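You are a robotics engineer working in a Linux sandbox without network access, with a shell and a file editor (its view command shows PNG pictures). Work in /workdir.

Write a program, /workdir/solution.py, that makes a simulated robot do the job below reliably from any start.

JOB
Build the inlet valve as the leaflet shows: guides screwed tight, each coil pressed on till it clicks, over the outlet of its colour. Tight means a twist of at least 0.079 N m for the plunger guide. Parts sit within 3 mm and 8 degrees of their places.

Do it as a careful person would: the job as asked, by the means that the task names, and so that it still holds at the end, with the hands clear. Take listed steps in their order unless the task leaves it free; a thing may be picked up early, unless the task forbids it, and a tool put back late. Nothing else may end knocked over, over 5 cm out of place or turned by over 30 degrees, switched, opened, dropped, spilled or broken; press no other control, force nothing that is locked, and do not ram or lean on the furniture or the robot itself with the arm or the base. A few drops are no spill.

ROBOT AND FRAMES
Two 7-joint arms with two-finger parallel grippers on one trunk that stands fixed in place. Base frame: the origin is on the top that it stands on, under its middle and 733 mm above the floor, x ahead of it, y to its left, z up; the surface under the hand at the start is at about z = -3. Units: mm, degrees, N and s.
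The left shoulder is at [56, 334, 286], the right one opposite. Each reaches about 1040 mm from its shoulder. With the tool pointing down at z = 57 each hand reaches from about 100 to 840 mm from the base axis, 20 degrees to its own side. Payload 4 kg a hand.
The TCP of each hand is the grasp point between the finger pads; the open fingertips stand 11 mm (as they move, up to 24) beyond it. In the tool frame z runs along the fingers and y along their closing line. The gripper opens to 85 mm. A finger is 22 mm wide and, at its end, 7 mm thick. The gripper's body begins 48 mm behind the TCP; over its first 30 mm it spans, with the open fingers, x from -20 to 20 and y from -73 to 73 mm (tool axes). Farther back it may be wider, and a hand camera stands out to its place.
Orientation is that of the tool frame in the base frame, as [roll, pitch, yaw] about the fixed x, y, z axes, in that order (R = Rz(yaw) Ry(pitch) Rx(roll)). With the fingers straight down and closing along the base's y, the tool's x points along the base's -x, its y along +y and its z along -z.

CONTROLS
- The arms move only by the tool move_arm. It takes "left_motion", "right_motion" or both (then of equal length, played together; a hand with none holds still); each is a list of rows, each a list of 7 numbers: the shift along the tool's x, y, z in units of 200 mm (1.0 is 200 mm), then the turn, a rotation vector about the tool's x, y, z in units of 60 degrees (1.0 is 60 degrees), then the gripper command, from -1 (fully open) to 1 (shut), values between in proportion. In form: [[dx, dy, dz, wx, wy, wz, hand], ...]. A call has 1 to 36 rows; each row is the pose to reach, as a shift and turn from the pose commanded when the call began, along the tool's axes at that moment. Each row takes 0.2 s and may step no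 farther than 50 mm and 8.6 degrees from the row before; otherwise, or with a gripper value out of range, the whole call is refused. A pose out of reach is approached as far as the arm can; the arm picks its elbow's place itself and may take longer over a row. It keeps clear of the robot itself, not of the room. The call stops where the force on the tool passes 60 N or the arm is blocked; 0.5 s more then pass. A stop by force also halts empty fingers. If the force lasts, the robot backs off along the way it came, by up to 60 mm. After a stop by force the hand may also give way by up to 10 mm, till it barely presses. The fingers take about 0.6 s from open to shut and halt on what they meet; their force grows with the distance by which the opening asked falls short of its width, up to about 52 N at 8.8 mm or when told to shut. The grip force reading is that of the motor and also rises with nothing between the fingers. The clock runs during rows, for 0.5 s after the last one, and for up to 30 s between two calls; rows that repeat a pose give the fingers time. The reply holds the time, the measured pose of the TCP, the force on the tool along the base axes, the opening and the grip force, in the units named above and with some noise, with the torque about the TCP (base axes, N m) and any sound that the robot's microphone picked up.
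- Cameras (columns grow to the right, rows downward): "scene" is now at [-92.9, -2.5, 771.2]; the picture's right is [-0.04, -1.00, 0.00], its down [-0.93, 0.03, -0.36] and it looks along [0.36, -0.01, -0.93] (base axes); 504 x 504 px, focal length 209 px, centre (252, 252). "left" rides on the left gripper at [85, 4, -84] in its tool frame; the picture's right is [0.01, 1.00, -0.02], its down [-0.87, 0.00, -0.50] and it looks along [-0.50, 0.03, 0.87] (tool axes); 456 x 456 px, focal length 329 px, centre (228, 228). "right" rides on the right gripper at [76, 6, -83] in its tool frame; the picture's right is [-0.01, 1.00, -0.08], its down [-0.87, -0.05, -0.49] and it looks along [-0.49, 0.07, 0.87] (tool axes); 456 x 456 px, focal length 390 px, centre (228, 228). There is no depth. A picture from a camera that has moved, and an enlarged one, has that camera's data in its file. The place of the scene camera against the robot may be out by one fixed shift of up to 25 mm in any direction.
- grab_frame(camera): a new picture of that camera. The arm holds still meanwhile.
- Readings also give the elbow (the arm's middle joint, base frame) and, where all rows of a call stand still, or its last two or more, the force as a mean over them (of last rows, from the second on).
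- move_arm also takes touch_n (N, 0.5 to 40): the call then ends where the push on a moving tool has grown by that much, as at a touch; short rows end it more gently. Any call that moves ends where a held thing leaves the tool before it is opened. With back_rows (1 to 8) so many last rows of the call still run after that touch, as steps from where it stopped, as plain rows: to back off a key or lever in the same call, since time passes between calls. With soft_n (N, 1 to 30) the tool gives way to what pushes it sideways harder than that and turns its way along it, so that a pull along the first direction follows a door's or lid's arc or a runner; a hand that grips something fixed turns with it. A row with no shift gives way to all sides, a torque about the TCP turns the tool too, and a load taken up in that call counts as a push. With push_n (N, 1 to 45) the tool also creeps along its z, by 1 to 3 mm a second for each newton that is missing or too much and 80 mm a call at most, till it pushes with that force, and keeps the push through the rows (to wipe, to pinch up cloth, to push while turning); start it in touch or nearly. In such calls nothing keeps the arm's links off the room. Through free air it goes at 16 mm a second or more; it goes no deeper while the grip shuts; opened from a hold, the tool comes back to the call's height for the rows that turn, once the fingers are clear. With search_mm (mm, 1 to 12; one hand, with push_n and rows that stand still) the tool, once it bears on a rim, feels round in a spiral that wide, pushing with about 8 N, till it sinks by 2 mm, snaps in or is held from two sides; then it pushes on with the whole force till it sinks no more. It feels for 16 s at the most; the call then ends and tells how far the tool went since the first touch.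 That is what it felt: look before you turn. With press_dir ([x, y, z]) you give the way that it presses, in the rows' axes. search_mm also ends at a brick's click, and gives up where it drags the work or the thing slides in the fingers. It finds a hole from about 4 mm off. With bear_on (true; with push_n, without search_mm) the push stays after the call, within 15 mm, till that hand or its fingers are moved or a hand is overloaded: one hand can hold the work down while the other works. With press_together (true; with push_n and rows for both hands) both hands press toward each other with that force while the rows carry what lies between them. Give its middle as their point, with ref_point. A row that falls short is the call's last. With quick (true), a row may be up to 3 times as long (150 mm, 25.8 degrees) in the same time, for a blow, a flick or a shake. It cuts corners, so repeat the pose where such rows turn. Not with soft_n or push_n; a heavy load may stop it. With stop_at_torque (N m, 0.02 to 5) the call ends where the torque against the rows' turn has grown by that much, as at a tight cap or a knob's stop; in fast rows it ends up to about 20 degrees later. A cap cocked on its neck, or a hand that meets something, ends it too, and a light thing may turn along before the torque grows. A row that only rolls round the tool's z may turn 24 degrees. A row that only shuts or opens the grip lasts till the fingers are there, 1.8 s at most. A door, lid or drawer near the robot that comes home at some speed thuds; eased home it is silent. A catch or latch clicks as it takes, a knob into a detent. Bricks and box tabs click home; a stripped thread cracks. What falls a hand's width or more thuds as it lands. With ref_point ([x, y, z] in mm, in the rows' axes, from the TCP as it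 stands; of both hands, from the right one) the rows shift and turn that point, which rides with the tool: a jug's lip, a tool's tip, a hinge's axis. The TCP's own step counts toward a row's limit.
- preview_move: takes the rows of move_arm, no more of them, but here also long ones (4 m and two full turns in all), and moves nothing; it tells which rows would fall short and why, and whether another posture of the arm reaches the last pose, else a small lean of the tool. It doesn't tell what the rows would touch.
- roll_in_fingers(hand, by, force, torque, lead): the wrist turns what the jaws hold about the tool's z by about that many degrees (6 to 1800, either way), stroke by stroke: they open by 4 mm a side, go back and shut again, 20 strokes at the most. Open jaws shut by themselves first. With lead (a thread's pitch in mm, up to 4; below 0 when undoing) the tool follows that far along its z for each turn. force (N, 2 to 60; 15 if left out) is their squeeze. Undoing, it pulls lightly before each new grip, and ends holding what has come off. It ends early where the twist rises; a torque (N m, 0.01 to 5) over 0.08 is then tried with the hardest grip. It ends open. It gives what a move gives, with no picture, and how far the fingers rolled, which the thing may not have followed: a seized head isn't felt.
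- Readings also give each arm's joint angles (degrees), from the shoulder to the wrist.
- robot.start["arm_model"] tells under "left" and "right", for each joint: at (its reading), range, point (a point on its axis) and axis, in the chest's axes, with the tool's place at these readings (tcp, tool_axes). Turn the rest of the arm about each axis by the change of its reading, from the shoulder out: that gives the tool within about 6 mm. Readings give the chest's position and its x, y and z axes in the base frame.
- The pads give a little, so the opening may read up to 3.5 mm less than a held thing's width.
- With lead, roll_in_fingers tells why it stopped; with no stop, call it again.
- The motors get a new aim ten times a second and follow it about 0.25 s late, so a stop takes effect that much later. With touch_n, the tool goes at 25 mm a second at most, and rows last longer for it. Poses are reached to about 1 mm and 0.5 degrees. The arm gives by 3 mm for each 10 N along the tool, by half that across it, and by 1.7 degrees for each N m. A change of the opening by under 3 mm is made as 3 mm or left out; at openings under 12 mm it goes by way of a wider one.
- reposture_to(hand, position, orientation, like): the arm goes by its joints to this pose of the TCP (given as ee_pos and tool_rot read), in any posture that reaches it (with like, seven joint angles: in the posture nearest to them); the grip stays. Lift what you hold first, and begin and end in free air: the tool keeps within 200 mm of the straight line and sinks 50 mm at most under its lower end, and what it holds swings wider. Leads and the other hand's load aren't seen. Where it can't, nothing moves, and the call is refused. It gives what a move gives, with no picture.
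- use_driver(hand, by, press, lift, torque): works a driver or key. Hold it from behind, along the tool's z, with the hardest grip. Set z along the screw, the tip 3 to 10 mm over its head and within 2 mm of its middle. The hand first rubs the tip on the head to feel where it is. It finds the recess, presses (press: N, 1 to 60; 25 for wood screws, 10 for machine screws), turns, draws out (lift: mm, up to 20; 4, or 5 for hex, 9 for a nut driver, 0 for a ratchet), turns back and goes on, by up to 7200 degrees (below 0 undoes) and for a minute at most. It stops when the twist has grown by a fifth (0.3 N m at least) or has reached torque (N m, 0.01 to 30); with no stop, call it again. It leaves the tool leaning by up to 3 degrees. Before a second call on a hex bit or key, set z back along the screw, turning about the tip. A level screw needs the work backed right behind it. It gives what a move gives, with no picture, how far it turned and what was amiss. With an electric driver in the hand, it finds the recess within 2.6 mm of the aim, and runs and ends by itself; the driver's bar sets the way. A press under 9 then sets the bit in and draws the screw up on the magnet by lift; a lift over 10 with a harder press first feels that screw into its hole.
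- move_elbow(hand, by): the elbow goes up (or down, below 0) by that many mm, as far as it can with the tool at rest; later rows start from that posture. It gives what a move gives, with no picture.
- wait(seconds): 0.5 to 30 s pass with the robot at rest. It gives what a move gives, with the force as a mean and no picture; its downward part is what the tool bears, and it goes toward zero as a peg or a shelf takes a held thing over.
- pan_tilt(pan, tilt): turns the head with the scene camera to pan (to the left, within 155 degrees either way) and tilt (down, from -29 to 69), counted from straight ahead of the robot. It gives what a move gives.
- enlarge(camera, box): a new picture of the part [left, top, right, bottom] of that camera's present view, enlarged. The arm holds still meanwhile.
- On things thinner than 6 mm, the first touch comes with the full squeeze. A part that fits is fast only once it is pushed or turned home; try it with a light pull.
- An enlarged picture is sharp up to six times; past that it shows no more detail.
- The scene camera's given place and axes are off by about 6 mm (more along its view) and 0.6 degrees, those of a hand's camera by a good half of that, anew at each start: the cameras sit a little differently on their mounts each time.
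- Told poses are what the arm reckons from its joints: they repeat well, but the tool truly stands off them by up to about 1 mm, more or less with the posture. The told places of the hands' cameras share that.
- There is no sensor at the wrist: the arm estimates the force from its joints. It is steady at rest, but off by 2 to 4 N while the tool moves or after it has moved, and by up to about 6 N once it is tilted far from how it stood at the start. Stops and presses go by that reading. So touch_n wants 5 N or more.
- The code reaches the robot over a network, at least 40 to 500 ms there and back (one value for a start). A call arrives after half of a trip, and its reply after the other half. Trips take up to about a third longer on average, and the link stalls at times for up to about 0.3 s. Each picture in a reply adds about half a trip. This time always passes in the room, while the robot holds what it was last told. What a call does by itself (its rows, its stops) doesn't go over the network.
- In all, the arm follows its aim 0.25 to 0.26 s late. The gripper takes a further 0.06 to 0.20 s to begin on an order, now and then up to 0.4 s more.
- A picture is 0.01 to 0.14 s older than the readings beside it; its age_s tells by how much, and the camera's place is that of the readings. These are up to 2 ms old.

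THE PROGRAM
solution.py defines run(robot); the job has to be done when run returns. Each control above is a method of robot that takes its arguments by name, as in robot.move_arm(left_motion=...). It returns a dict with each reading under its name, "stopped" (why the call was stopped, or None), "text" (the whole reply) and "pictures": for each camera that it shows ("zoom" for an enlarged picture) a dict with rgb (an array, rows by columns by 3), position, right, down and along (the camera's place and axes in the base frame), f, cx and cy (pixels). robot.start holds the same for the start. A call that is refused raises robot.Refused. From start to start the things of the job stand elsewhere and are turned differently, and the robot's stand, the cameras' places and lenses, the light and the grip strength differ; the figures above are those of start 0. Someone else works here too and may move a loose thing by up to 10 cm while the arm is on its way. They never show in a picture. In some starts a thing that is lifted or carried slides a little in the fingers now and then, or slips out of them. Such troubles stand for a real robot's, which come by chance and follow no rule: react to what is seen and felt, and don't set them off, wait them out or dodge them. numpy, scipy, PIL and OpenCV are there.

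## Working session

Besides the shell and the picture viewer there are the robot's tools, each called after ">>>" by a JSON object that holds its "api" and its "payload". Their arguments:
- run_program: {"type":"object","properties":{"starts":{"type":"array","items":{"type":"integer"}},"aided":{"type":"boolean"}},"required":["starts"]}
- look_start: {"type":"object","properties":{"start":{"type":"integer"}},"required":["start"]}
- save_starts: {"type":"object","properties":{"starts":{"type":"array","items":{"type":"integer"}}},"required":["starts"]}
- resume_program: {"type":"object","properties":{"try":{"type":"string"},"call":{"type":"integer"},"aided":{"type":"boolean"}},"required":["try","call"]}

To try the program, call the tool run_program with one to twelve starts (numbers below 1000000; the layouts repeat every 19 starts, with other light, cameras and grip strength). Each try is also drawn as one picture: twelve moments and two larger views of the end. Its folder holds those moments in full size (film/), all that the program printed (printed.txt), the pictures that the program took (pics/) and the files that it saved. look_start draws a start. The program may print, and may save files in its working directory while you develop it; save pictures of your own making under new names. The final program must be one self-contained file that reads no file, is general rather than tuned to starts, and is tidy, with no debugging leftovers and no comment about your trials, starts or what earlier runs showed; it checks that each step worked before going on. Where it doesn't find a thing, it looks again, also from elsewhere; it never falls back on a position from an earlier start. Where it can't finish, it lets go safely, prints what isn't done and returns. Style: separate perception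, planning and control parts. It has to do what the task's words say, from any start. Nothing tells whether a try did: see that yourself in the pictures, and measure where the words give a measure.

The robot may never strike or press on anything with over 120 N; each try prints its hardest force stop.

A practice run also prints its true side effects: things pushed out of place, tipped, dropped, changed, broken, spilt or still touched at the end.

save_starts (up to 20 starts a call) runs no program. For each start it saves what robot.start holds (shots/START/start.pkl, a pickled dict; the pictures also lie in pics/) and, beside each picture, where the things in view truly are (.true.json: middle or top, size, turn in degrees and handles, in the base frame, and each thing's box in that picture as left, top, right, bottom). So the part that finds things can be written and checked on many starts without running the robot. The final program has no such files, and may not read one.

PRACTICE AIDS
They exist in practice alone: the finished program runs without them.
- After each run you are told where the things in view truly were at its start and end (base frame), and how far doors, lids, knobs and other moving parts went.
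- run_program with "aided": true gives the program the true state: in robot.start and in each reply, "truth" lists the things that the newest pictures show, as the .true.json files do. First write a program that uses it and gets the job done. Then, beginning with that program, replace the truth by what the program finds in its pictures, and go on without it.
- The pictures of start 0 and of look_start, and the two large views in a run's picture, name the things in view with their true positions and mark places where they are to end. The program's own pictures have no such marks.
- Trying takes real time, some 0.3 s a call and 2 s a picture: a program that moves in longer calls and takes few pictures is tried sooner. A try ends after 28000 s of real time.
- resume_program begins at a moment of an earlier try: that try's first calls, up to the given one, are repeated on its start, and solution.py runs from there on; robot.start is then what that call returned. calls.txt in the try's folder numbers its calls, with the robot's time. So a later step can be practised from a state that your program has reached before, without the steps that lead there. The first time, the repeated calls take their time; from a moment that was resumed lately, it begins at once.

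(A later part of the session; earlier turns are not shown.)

>>> {"api": "run_program", "payload": {"starts": [0,1,2,3], "aided": true}}

```text
start 0: the program ran to its end; ended at 1400 s after 870 calls; force stops 0; side effects: none; picture: runs/025_start0/film.png
truly, at the start (base frame, mm): steel plunger middle [391.0, 269.0, 14.0], turned -92.0 degrees; valve diaphragm middle [309.0, 77.0, 4.0], turned 160.0 degrees; steel plunger middle [390.0, 224.0, 14.0], turned -92.0 degrees; valve diaphragm middle [396.0, -134.0, 4.0], turned 44.0 degrees; steel plunger middle [389.0, 179.0, 14.0], turned -92.0 degrees; inlet sieve middle [184.0, -342.0, 7.0], turned -42.0 degrees; plunger guide middle [472.0, 163.0, 9.0], turned 116.0 degrees; red valve coil middle [206.0, -181.0, 10.0], turned -19.0 degrees; plunger guide middle [471.0, 398.0, 9.0], turned 136.0 degrees; blue valve coil middle [278.0, -85.0, 10.0], turned -53.0 degrees; plunger guide middle [548.0, 244.0, 9.0], turned 128.0 degrees; green valve coil middle [508.0, -16.0, 10.0], turned -87.0 degrees; inlet valve leaflet middle [688.0, -100.0, 129.0], turned -98.0 degrees
truly, at the end (base frame, mm): steel plunger middle [299.0, 9.0, 0.0], turned -58.0 degrees; inlet sieve middle [439.0, -13.0, 54.0], turned -43.0 degrees; plunger guide middle [383.0, -11.0, 63.0], turned -121.0 degrees; red valve coil middle [387.0, 41.0, 71.0], turned -92.0 degrees; plunger guide middle [384.0, 41.0, 63.0], turned 163.0 degrees; blue valve coil middle [386.0, -11.0, 71.0], turned -92.0 degrees; plunger guide middle [381.0, -63.0, 63.0], turned -118.0 degrees; green valve coil middle [384.0, -63.0, 71.0], turned -92.0 degrees
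diaphragm over the red outlet: the part does not sit as it should
plunger over the red outlet: the part does not sit as it should
plunger over the red outlet: the part does not sit as it should
coil over the red outlet: the left hand fell short: out of reach
coil over the blue outlet: the left hand fell short: out of reach
coil over the green outlet: the left hand fell short: out of reach
sieve in the inlet: no sieve could be gripped
sieve in the inlet: no sieve could be gripped
sieve in the inlet: no sieve could be gripped
sieve in the inlet: no sieve could be gripped
sieve in the inlet: no sieve could be gripped
sieve in the inlet: no sieve could be gripped
The valve is built.
real 1036 s

start 1: the program ran to its end; ended at 1193 s after 766 calls; force stops 0; side effects: none; picture: runs/025_start1/film.png
truly, at the start (base frame, mm): valve diaphragm middle [362.0, 128.0, 5.0], turned 53.0 degrees; valve diaphragm middle [330.0, 287.0, 5.0], turned -123.0 degrees; plunger guide middle [367.0, 19.0, 10.0], turned -83.0 degrees; red valve coil middle [340.0, -176.0, 11.0], turned -174.0 degrees; plunger guide middle [118.0, 253.0, 10.0], turned 45.0 degrees; blue valve coil middle [248.0, -184.0, 11.0], turned -168.0 degrees; plunger guide middle [491.0, 245.0, 10.0], turned 25.0 degrees; green valve coil middle [307.0, -239.0, 11.0], turned -47.0 degrees; inlet valve leaflet middle [581.0, -86.0, 131.0], turned -88.0 degrees
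truly, at the end (base frame, mm): inlet sieve middle [329.0, -44.0, 55.0], turned 16.0 degrees; red valve coil middle [274.0, 6.0, 72.0], turned -88.0 degrees; blue valve coil middle [276.0, -46.0, 72.0], turned -88.0 degrees; plunger guide middle [273.0, -46.0, 64.0], turned -113.0 degrees; green valve coil middle [278.0, -98.0, 72.0], turned -88.0 degrees
diaphragm over the red outlet: the grip on the diaphragm failed
diaphragm over the red outlet: the grip on the diaphragm failed
diaphragm over the red outlet: the grip on the diaphragm failed
diaphragm over the red outlet: the grip on the diaphragm failed
plunger over the red outlet: the part does not sit as it should
coil over the red outlet: the right hand fell short: out of reach
coil over the blue outlet: the left hand fell short: out of reach
coil over the green outlet: the left hand fell short: out of reach
The valve is built.
real 901 s

start 2: the program ran to its end; ended at 1649 s after 1300 calls; force stops 0; side effects: none; picture: runs/025_start2/film.png
truly, at the start (base frame, mm): valve diaphragm middle [386.0, 343.0, 1.0], turned 90.0 degrees; steel plunger middle [351.0, 245.0, 11.0], turned -99.0 degrees; valve diaphragm middle [366.0, 74.0, 1.0], turned 6.0 degrees; steel plunger middle [345.0, 200.0, 11.0], turned -99.0 degrees; steel plunger middle [337.0, 137.0, 11.0], turned -95.0 degrees; inlet sieve middle [369.0, -233.0, 4.0], turned -164.0 degrees; plunger guide middle [474.0, 174.0, 5.0], turned 146.0 degrees; red valve coil middle [71.0, -74.0, 7.0], turned 46.0 degrees; plunger guide middle [591.0, 180.0, 5.0], turned 153.0 degrees; blue valve coil middle [177.0, -234.0, 7.0], turned -17.0 degrees; plunger guide middle [413.0, -127.0, 5.0], turned -60.0 degrees;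 green valve coil middle [268.0, -328.0, 7.0], turned -158.0 degrees; inlet valve leaflet middle [620.0, -139.0, 126.0], turned -98.0 degrees
truly, at the end (base frame, mm): valve diaphragm middle [308.0, -31.0, 47.0], turned 73.0 degrees; steel plunger middle [318.0, -9.0, 37.0], turned -161.0 degrees; steel plunger middle [317.0, 20.0, 59.0], turned -77.0 degrees; valve diaphragm middle [317.0, 20.0, 47.0], turned 129.0 degrees; inlet sieve middle [369.0, -233.0, 4.0], turned -164.0 degrees; plunger guide middle [474.0, 174.0, 5.0], turned 146.0 degrees; red valve coil middle [71.0, -74.0, 7.0], turned 46.0 degrees; plunger guide middle [591.0, 180.0, 5.0], turned 153.0 degrees; blue valve coil middle [177.0, -234.0, 7.0], turned -17.0 degrees; plunger guide middle [413.0, -127.0, 5.0], turned -60.0 degrees; green valve coil middle [268.0, -328.0, 7.0], turned -158.0 degrees
diaphragm over the red outlet: the grip on the diaphragm failed
diaphragm over the red outlet: the grip on the diaphragm failed
diaphragm over the blue outlet: the grip on the diaphragm failed
diaphragm over the blue outlet: the grip on the diaphragm failed
diaphragm over the blue outlet: the diaphragm slipped out of the fingers
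diaphragm over the blue outlet: the grip on the diaphragm failed
diaphragm over the green outlet: the grip on the diaphragm failed
diaphragm over the green outlet: the grip on the diaphragm failed
plunger over the red outlet: the part does not sit as it should
plunger over the red outlet: the part does not sit as it should
plunger over the red outlet: the part does not sit as it should
plunger over the green outlet: no plunger could be gripped
plunger over the green outlet: no plunger could be gripped
plunger over the green outlet: the grip on the plunger failed
plunger over the green outlet: the grip on the plunger failed
plunger over the green outlet: the grip on the plunger failed
dev limit
real 1345 s

start 3: the program ran to its end; ended at 390 s after 267 calls; force stops 0; side effects: none; picture: runs/025_start3/film.png
truly, at the start (base frame, mm): steel plunger middle [393.0, 130.0, 13.0], turned -136.0 degrees; valve diaphragm middle [521.0, 167.0, 3.0], turned -8.0 degrees; steel plunger middle [361.0, 99.0, 13.0], turned -136.0 degrees; steel plunger middle [328.0, 67.0, 13.0], turned -136.0 degrees; inlet sieve middle [436.0, 196.0, 6.0], turned 125.0 degrees; plunger guide middle [325.0, -65.0, 8.0], turned 66.0 degrees; red valve coil middle [-97.0, -36.0, 9.0], turned 67.0 degrees; plunger guide middle [406.0, -37.0, 8.0], turned -110.0 degrees; blue valve coil middle [62.0, -224.0, 9.0], turned 90.0 degrees; plunger guide middle [134.0, 13.0, 8.0], turned -156.0 degrees; green valve coil middle [196.0, -237.0, 9.0], turned 52.0 degrees; inlet valve leaflet middle [355.0, -355.0, 128.0], turned -134.0 degrees
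truly, at the end (base frame, mm): valve diaphragm middle [233.0, 106.0, 3.0], turned -96.0 degrees; valve diaphragm middle [42.0, -81.0, 3.0], turned -24.0 degrees; inlet sieve middle [436.0, 196.0, 6.0], turned 125.0 degrees; plunger guide middle [325.0, -65.0, 8.0], turned 66.0 degrees; red valve coil middle [-97.0, -36.0, 9.0], turned 67.0 degrees; plunger guide middle [406.0, -37.0, 8.0], turned -110.0 degrees; blue valve coil middle [62.0, -224.0, 9.0], turned 90.0 degrees; plunger guide middle [134.0, 13.0, 8.0], turned -156.0 degrees; green valve coil middle [196.0, -237.0, 9.0], turned 52.0 degrees
diaphragm over the red outlet: the grip on the diaphragm failed
diaphragm over the red outlet: the grip on the diaphragm failed
diaphragm over the red outlet: the grip on the diaphragm failed
diaphragm over the red outlet: the grip on the diaphragm failed
diaphragm over the red outlet: the grip on the diaphragm failed
diaphragm over the red outlet: the grip on the diaphragm failed
diaphragm over the red outlet: the grip on the diaphragm failed
diaphragm over the red outlet: the grip on the diaphragm failed
diaphragm over the red outlet: the grip on the diaphragm failed
diaphragm over the red outlet: the grip on the diaphragm failed
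diaphragm over the red outlet: the grip on the diaphragm failed
diaphragm over the red outlet: the grip on the diaphragm failed
Not done: diaphragm over the red outlet, diaphragm over the blue outlet, diaphragm over the green outlet, plunger over the red outlet, plunger over the blue outlet, plunger over the green outlet, guide over the red outlet, guide over the blue outlet, guide over the green outlet, coil over the red outlet, coil over the blue outlet, coil over the green outlet, sieve in the inlet.
real 233 s
```

```bash
cd /workdir && ls src dev runs | head -100 && wc -l src/*
```

```text
dev:
b_part.py
b_rack.py
b_valve.py
base.py
base2.py
build.py
bundle.py
cal0.pkl
cal0.py
cal1.pkl
debug.py
env.py
f100.jpg
f101.jpg
f102.jpg
f103.jpg
f104.jpg
f105.jpg
f106.jpg
f107.jpg
f108.jpg
f109.jpg
f110.jpg
f111.jpg
f112.jpg
f113.jpg
f95.jpg
f96.jpg
f97.jpg
f98.jpg
f99.jpg
gr.py
lv.py
m.png
m2.png
models0.py
mont.py
orbit.py
ov.py
ov0.png
ov1.png
ov2.png
ov3.png
p1.py
p10.py
p11.py
p12.py
p2.py
p3.py
p4.py
p5.py
p6.py
p7.py
p8.py
p9.py
res.py
shape.py
t_fix.py
t_kin.py
t_parts.py
t_plan.py
t_sal.py
tools.py
vote.py
vote2.py

runs:
002_start1
003_start11
004_start11
005_start0
007_start0
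008_start0
009_start0
010_start0
011_start0
012_start0
013_start0
014_start0
015_start0
016_start0
017_start0
018_start0
019_start0
020_start95
020_start96
020_start97
020_start98
021_start100
021_start101
021_start102
021_start103
021_start104
021_start105
021_start106
021_start107
021_start108
021_start109
021_start110
  111 src/a_head.py
  115 src/b2_kit.py
  166 src/b_shapes.py
  321 src/c2_find.py
  171 src/c_core.py
  272 src/d2_plan.py
   97 src/d_kin.py
  255 src/e_ctrl.py
  493 src/f_job.py
 2001 total
```

```bash
cd /workdir && cat src/a_head.py src/b_shapes.py src/b2_kit.py
```

```text
"""Builds the inlet valve: diaphragms, plungers, guides, coils and the sieve, in the leaflet's order.

Parts of the program: geometry, models, perception, planning, control and the job itself.
Lengths are in mm, angles in degrees, and poses in the robot's base frame unless noted.
"""
from collections import Counter
from contextlib import suppress
from dataclasses import dataclass, field, replace
from functools import cached_property, lru_cache, reduce
from itertools import islice, permutations, product

import cv2
import numpy as np
from scipy import ndimage
from scipy.optimize import least_squares
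from scipy.sparse.csgraph import dijkstra
from scipy.spatial.transform import Rotation

# ======================================================================== geometry

X, Y, Z = np.eye(3)
DOWN = np.diag([-1.0, 1.0, -1.0])
SIDES = ("left", "right")


def norm(v):
    return np.sqrt(np.einsum("...i,...i", v, v))


def unit(v):
    return np.asarray(v, float) / np.maximum(norm(v), 1e-9)[..., None]


def wrap(angle):
    return (angle + 180.0) % 360.0 - 180.0


def turn(axis, angle):
    """Rotation matrices about a unit axis, one for each angle."""
    a = np.radians(angle)[..., None, None]
    k = np.cross(np.eye(3), axis)
    return np.eye(3) + np.sin(a) * k + (1.0 - np.cos(a)) * (k @ k)


def from_rotvec(vector):
    return Rotation.from_rotvec(vector, degrees=True).as_matrix()


def to_rotvec(matrix):
    return Rotation.from_matrix(matrix).as_rotvec(degrees=True)


def angle_between(a, b):
    return np.degrees(np.arccos(np.clip(np.sum(unit(a) * unit(b), axis=-1), -1.0, 1.0)))


def swing(a, b):
    """The shortest rotation that takes direction a to direction b."""
    axis = np.cross(a, b)
    if norm(axis) < 1e-6:
        axis = np.cross(a, Y if abs(a[1]) < 0.9 else X)
    return turn(unit(axis), angle_between(a, b))


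@dataclass
class Pose:
    p: np.ndarray
    R: np.ndarray = field(default_factory=lambda: np.eye(3))

    @staticmethod
    def flat(x, y, z, yaw):
        return Pose(np.array([x, y, z], float), turn(Z, yaw))

    @property
    def axis(self):
        return self.R[:, 2]

    @property
    def yaw(self):
        return float(np.degrees(np.arctan2(self.R[1, 0], self.R[0, 0])))

    def __matmul__(self, other):
        return Pose(self.p + self.R @ other.p, self.R @ other.R)

    def inverse(self):
        return Pose(-self.R.T @ self.p, self.R.T)

    def to_world(self, points):
        return np.asarray(points, float) @ self.R.T + self.p

    def to_local(self, points):
        return (np.asarray(points, float) - self.p) @ self.R

    def shifted(self, by):
        return Pose(self.p + by, self.R)

    def advanced(self, distance):
        return Pose(self.p + distance * self.axis, self.R)

    def nudged(self, shift, rotvec):
        """Shifted and turned along its own axes."""
        return self @ Pose(np.asarray(shift, float), from_rotvec(rotvec))

    def toward(self, other, share):
        return self.nudged(share * self.to_local(other.p), share * to_rotvec(self.R.T @ other.R))

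    def turn_to(self, other):
        return float(norm(to_rotvec(self.R.T @ other.R)))


ORIGIN = Pose(np.zeros(3))


# ======================================================================== shapes


class Lathe:
    """A solid of revolution about a vertical axis, given by its (radius, height) outline.

    `rims` lists the outline's corners that show as edges (all of them if left out).
    """
    CELL, BORDER = 0.1, 3.0

    def __init__(self, outline, at=(0.0, 0.0), rims=None):
        self.outline = np.array(outline, float)
        self.at = np.array([*at, 0.0])
        self.rims = [i for i, (r, _) in enumerate(self.outline) if r > 0 and (rims is None or i in rims)]
        self.radius = self.outline[:, 0].max()
        self.bottom, self.top = self.outline[:, 1].min(), self.outline[:, 1].max()
        self.bounds = Box(self.at + (-self.radius, -self.radius, self.bottom),
                          self.at + (self.radius, self.radius, self.top))
        spans = {}
        for r in np.sort(self.outline[:, 0]):
            heights = self.outline[self.outline[:, 0] >= r, 1]
            spans[heights.min(), heights.max()] = r
        self.drums = [(r, low, high) for (low, high), r in spans.items()]
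        self.origin = np.array([0.0, self.bottom - self.BORDER])
        cells = np.rint((self.outline - self.origin) / self.CELL).astype(np.int32)
        section = np.zeros(cells.max(axis=0)[::-1] + 2, np.uint8)
        cv2.fillPoly(section, [cells], 1)
        self.section = ndimage.binary_erosion(np.pad(section, ((0, 0), (2, 0)), "edge"), iterations=2)[:, 2:]

    def hides(self, points, eye):
        enter, leave = self.bounds.crossing(points, eye)
        hidden = enter < leave
        steps = np.linspace(enter[hidden], leave[hidden], 40).T[..., None]
        d = points[hidden, None] + steps * unit(eye - points[hidden])[:, None] - self.at
        cells = np.stack([d[..., 2] - self.origin[1], np.hypot(d[..., 0], d[..., 1])]) / self.CELL + 0.5
        rows, cols = (np.clip(c, 0, n - 1).astype(int) for c, n in zip(cells, self.section.shape))
        hidden[hidden] = self.section[rows, cols].any(axis=1)
        return hidden

    def distance(self, points):
        """Signed distance to the solid, with its hollows filled."""
        out, z = norm((points - self.at)[..., :2]), points[..., 2]
        return reduce(np.minimum, (corner_distance(out - r, np.maximum(z - high, low - z)) for r, low, high in self.drums))

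    def moved(self, by):
        return Lathe(self.outline + (0.0, by[2]), self.at[:2] + by[:2], self.rims)

    def hulls(self):
        rings = [self.at + r * circle(16) + z * Z for r, z in self.outline]
        return [np.vstack(pair) for pair in zip(rings, rings[1:])]

    def edges(self, eye, spacing):
        for r, z in self.outline[self.rims]:
            out = circle(max(12, int(2 * np.pi * r / spacing)))
            yield self.at + r * out + z * Z, out[:, [1, 0, 2]] * [-1, 1, 0]
        off = (eye - self.at)[:2]
        for (r, z0), (r1, z1) in zip(self.outline, self.outline[1:]):
            if r == r1 and 0 < r < norm(off) and z1 - z0 > 2.0:
                for sign in (-1, 1):
                    a = np.arctan2(off[1], off[0]) + sign * np.arccos(r / norm(off))
                    foot = self.at + r * np.array([np.cos(a), np.sin(a), 0.0])
                    yield segment(foot + z0 * Z, foot + z1 * Z, spacing)


class Box:
    """A block between two corners; it has edges unless it is `plain`."""

    def __init__(self, low, high, plain=False):
        self.low, self.high = np.minimum(low, high).astype(float), np.maximum(low, high).astype(float)
        self.corners = np.where(np.indices((2, 2, 2)).reshape(3, 8).T, self.high, self.low)
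        self.plain = plain

    def crossing(self, points, eye):
        """How far from each point its line to the eye enters and leaves the block."""
        toward = unit(eye - points) + 1e-9
        ends = (self.low + 0.15 - points) / toward, (self.high - 0.15 - points) / toward
        return reduce(np.maximum, np.minimum(*ends).T, 0.5), reduce(np.minimum, np.maximum(*ends).T)

    def hides(self, points, eye):
        return np.less(*self.crossing(points, eye))

    def distance(self, points):
        return corner_distance(*(np.maximum(self.low[i] - points[..., i], points[..., i] - self.high[i]) for i in range(3)))

    def moved(self, by):
        return Box(self.low + by, self.high + by, self.plain)

    def hulls(self):
        return [self.corners]

    def edges(self, eye, spacing):
        for i, bit in product(range(0 if self.plain else 8), (1, 2, 4)):
            if not i & bit and norm(self.corners[i + bit] - self.corners[i]) > 2.0:
                yield segment(self.corners[i], self.corners[i + bit], spacing)

    def surface(self, spacing):
        counts = np.ceil((self.high - self.low) / spacing).astype(int)
        grid = np.indices(counts + 1).reshape(3, -1).T / counts
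        return self.low + (self.high - self.low) * grid[np.any(grid % 1 == 0, axis=1)]


class Rod:
    """A bar with round ends between two points. Without a radius it is a drawn line."""

    def __init__(self, a, b, radius=0.0):
        self.a, self.b, self.radius = np.array(a, float), np.array(b, float), radius

    def hides(self, points, eye):
        if not self.radius:
            return np.zeros(len(points), bool)
        return (self.distance(np.linspace(points, eye, 30)) < 0).any(axis=0)

    def distance(self, points):
        along = self.b - self.a
        share = np.clip((points - self.a) @ along / (along @ along), 0.0, 1.0)
        return norm(points - self.a - share[..., None] * along) - self.radius

    def hulls(self):
        ball = self.radius * unit(np.indices((3, 3, 3)).reshape(3, -1).T - 1.0)
        stops = np.linspace(self.a, self.b, 8 if self.radius else 0)
        return [np.vstack([ball + a, ball + b]) for a, b in zip(stops, stops[1:])]

    def edges(self, eye, spacing):
        yield segment(self.a, self.b, spacing)


class Model:
    """A rigid thing made of simple shapes."""

    def __init__(self, *shapes):
        self.shapes = shapes
        self.hulls = [hull for shape in shapes for hull in shape.hulls()]
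        self.corners = np.vstack(self.hulls)
        self.bounds = Box(self.corners.min(axis=0), self.corners.max(axis=0))
        self.middle = (self.bounds.low + self.bounds.high) / 2
        self.radius = norm(self.corners - self.middle).max()

    def distance(self, points):
        return reduce(np.minimum, (s.distance(points) for s in self.shapes))

    def hides(self, points, eye):
        """Which of these points (model frame) the model hides from the eye."""
        return np.any([s.hides(points, eye) for s in self.shapes], axis=0)

    def edges(self, eye, spacing):
        """Points on the edges that show from the eye (model frame), and the edges' directions there."""
        points, tangents = (np.vstack(a) for a in zip(*(e for s in self.shapes for e in s.edges(eye, spacing))))
        shown = ~self.hides(points, eye)
        return points[shown], tangents[shown]


def corner_distance(*beyond):
    """Signed distance to a convex corner, from the distances beyond each of its faces."""
    return np.sqrt(sum(np.maximum(d, 0.0) ** 2 for d in beyond)) + np.minimum(reduce(np.maximum, beyond), 0.0)


def circle(n):
    a = np.linspace(0, 2 * np.pi, n, endpoint=False)
    return np.column_stack([np.cos(a), np.sin(a), 0 * a])


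def segment(a, b, spacing):
    n = max(2, int(norm(b - a) / spacing))
    return a + np.outer((np.arange(n) + 0.5) / n, b - a), np.tile(unit(b - a), (n, 1))


# ======================================================================== the kit and the robot's bulk

# The valve's frame lies on the table under the middle seat, with x toward the inlet.
SEATS = [np.array([0.0, y, 0.0]) for y in (52.0, 0.0, -52.0)]
SEAT_RIM = 50.8
INLET = np.array([56.0, 0.0, 0.0])
COLLAR = np.array([-22.5, 0.0, 35.0])
BOARD_TOP = 14.2
BOARD = Model(Box((-60, -105, 0), (80, 105, BOARD_TOP)))
MANIFOLD = Model(
    *[Lathe([(0, 38), (14.1, 38), (14.1, 40.1), (11.2, 42.5), (11.1, 50.6), (9.6, SEAT_RIM), (8.7, 49.2), (8.6, 45.8),
             (1.4, 45.8), (0, 45.8)], seat[:2], rims=(2, 4, 6, 8)) for seat in SEATS],
    Lathe([(0, 17), (13.2, 17), (13.2, 57.6), (11.15, 58), (9.9, 56.8), (9.9, 44), (0, 44)], INLET[:2], (2, 3, 4)),
    Box((-16.6, -71.4, 16.8), (16.4, 71.4, 38.3)), Box((15, -12.8, 16.8), (50, 12.8, 34.2)),
    Box((-9, -90, 17.6), (9, 90, 18.6)),
    *[Box(seat + (-46, -7.8, 19), seat + (-17, 7.8, 35.5), plain=True) for seat in SEATS],
    *[Lathe([(0, 14), (3.25, 14), (3.25, 15.3), (0, 15.3)], (x, y), rims=(2,)) for x in (-50, 70) for y in (-95, 95)])
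VALVE = Model(*BOARD.shapes, *MANIFOLD.shapes)

RACK = Model(Box((-13.1, -58, 0), (13.1, 58, 11.3)), Box((-13.1, 57.5, 0), (13.1, 70, 3.6)),
             Box((-13.1, -57.5, 0), (13.1, -70, 3.6)))
RACK_FLOOR = 4.0

# The leaflet's frame lies in the middle of its lower edge, with z up the sheet.
LEAFLET_LEAN = Pose(np.zeros(3), turn(Y, 28.0))
LEAFLET = Model(Box((0, -210, 0), (1, 210, 299)),
                *[Rod((0, y, 7), (0, y, 270)) for y in (-201, -100.5, 0, 100.5, 201)],
                *[Rod((0, -201, z), (0, 201, z)) for z in (7, 139, 270)])
LEAFLET_BULK = Model(Box((-2, -216, -2), (25, 216, 305)), Box((0, -216, -2), (100, 216, 200)))
WALL = Model(Box((215, -1500, 0), (400, 1500, 1500)))


@dataclass(eq=False)
class Kind:
    """A kind of part. Heights count from its foot, as it stands the right way up."""
    name: str
    body: Lathe
    colours: tuple
    rests: tuple        # the (tilt, spin) in which it can rest on a table
    width: float        # where it is gripped from above
    hold: float         # height of the fingertips in that grip
    squeeze: float      # by how much the opening asked falls short of the width
    foot_width: float   # where it is gripped when it does not stand upright
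    waist: float        # such a grip stays below this height
    entry: float        # its foot's height over the table where it first meets the valve
    stop: float         # where a light push ends
    home: float         # and where it finally sits
    terminals: tuple = ()

    def __post_init__(self):
        self.shell = Model(self.body)
        self.model = Model(self.body, *self.terminals)
        self.length = self.body.top

    def resting(self, x, y, level, yaw, tilt=0.0, spin=0.0):
        """Its pose when it rests on a level with its middle over (x, y)."""
        R = turn(Y, tilt) @ turn(Z, spin)
        low = (self.model.corners @ R[2]).min() + 0.04 * self.body.radius * abs(R[0, 2])
        return Pose.flat(x, y, level, yaw) @ Pose(np.array([-R[0, 2] * self.length / 2, 0.0, -low]), R)


DIAPHRAGM = Kind(
    "diaphragm",
    Lathe([(0, 0), (7.2, 0), (8.07, 1.1), (8.07, 3.4), (5.8, 4.2), (5.8, 13.75), (5.4, 14), (4.3, 14), (3.35, 13.2),
           (3.35, 6), (0, 6)], rims=(2, 3, 4, 5, 7, 8)),
    colours=("plain",), rests=((0, 0), (103, 0), (180, 0)),
    width=11.4, hold=7.5, squeeze=5.0, foot_width=16.0, waist=5.0, entry=SEAT_RIM, stop=46.0, home=46.0)
PLUNGER = Kind(
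    "plunger",
    Lathe([(0, 0), (2.1, 0), (3.1, 1.2), (3.1, 24.8), (2.1, 26), (0, 26)]),
    colours=("plain",), rests=((0, 0), (90, 0)),
    width=6.0, hold=15.0, squeeze=4.0, foot_width=6.0, waist=12.0, entry=60.0, stop=52.0, home=52.0)
GUIDE = Kind(
    "guide",
    Lathe([(11.45, 1), (12.6, 0), (14.05, 0.45), (14.3, 1.5), (14.3, 17.3), (13.5, 18.1), (7.25, 18.1), (7.25, 44.5),
           (5.6, 46.1), (0, 46.1), (0, 43), (4, 43), (4, 18), (6.5, 12), (11.4, 12)], rims=(0, 2, 4, 6, 7, 8)),
    colours=("plain",), rests=((0, 0), (103, 0), (90, 0)),
    width=14.4, hold=26.0, squeeze=9.0, foot_width=27.5, waist=18.0, entry=72.0, stop=46.0, home=43.0)
COIL = Kind(
    "coil",
    Lathe([(7.55, 0), (14.4, 0), (15.4, 1), (15.4, 24.9), (14.35, 26), (7.9, 26), (7.55, 25.6)], rims=(0, 2, 3, 4, 6)),
    colours=("red", "green", "blue"), rests=((0, 0), (90, 68), (90, -68), (90, 180), (172, 180)),
    width=30.5, hold=10.0, squeeze=10.0, foot_width=30.5, waist=10.0, entry=89.1, stop=62.0, home=61.0,
    terminals=(Box((14.5, -8, 9), (20.9, 8, 22)), Box((14.3, 4.1, 22), (20.7, 4.9, 30.3)),
               Box((14.3, -4.1, 22), (20.7, -4.9, 30.3))))
SIEVE = Kind(
    "sieve",
    Lathe([(0, 0), (9.5, 0), (9.5, 11), (12.45, 11), (12.45, 20), (8.35, 20), (8.35, 11), (0, 11)], rims=(1, 3, 4, 5)),
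    colours=("orange",), rests=((0, 0), (90, 0), (75, 0), (180, 0)),
    width=24.0, hold=13.0, squeeze=5.0, foot_width=18.5, waist=9.0, entry=58.0, stop=47.0, home=47.0)
KINDS = (DIAPHRAGM, PLUNGER, GUIDE, COIL, SIEVE)
THREAD_LEAD = 1.5
TIGHT = 0.079       # N m

MAST = Model(Lathe([(0, -10), (54, -10), (54, 55), (40, 70), (36, 90), (0, 90)]), Box((-95, -29, 86), (72, 29, 106)),
             Lathe([(0, 86), (34, 86), (34, 114), (0, 114)], (-85, 0)), Rod((-2, 0, 110), (-150, 0, 760), 20.0))


def fingertip(opening):
    """How far the fingertips stand beyond the TCP."""
    return np.sqrt(57.5 ** 2 - (opening / 2 - 5.5) ** 2) - 33.0


@lru_cache
def hand_model(opening, whole=True):
    """The gripper in the tool frame, fingertips first: all of it, or only what its own camera can see."""
    y, z = opening / 2, fingertip(opening)
    finger = [((-11, y, z - 38), (11, y + 7, z)), ((-7, y + 7, z - 42), (7, y + 14, z - 8)),
              ((-13, y, z - 56), (13, y + 35, z - 40)), ((-10, 30, -97), (10, 76, z - 56))]
    boxes = [Box(np.multiply(low, (1, s, 1)), np.multiply(high, (1, s, 1))) for low, high in finger for s in (1, -1)]
    behind = [Box((-56, -15, -126), (-30, 15, -86)), Box((-38, -38, -175), (38, 38, -100)),
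              Box((66, -17, -137), (100, 17, -86)), Box((0, -48, -175), (80, 48, -137))]
    return Model(*boxes, Box((-20, -42, -100), (20, 42, -48)), *(behind if whole else ()))
```

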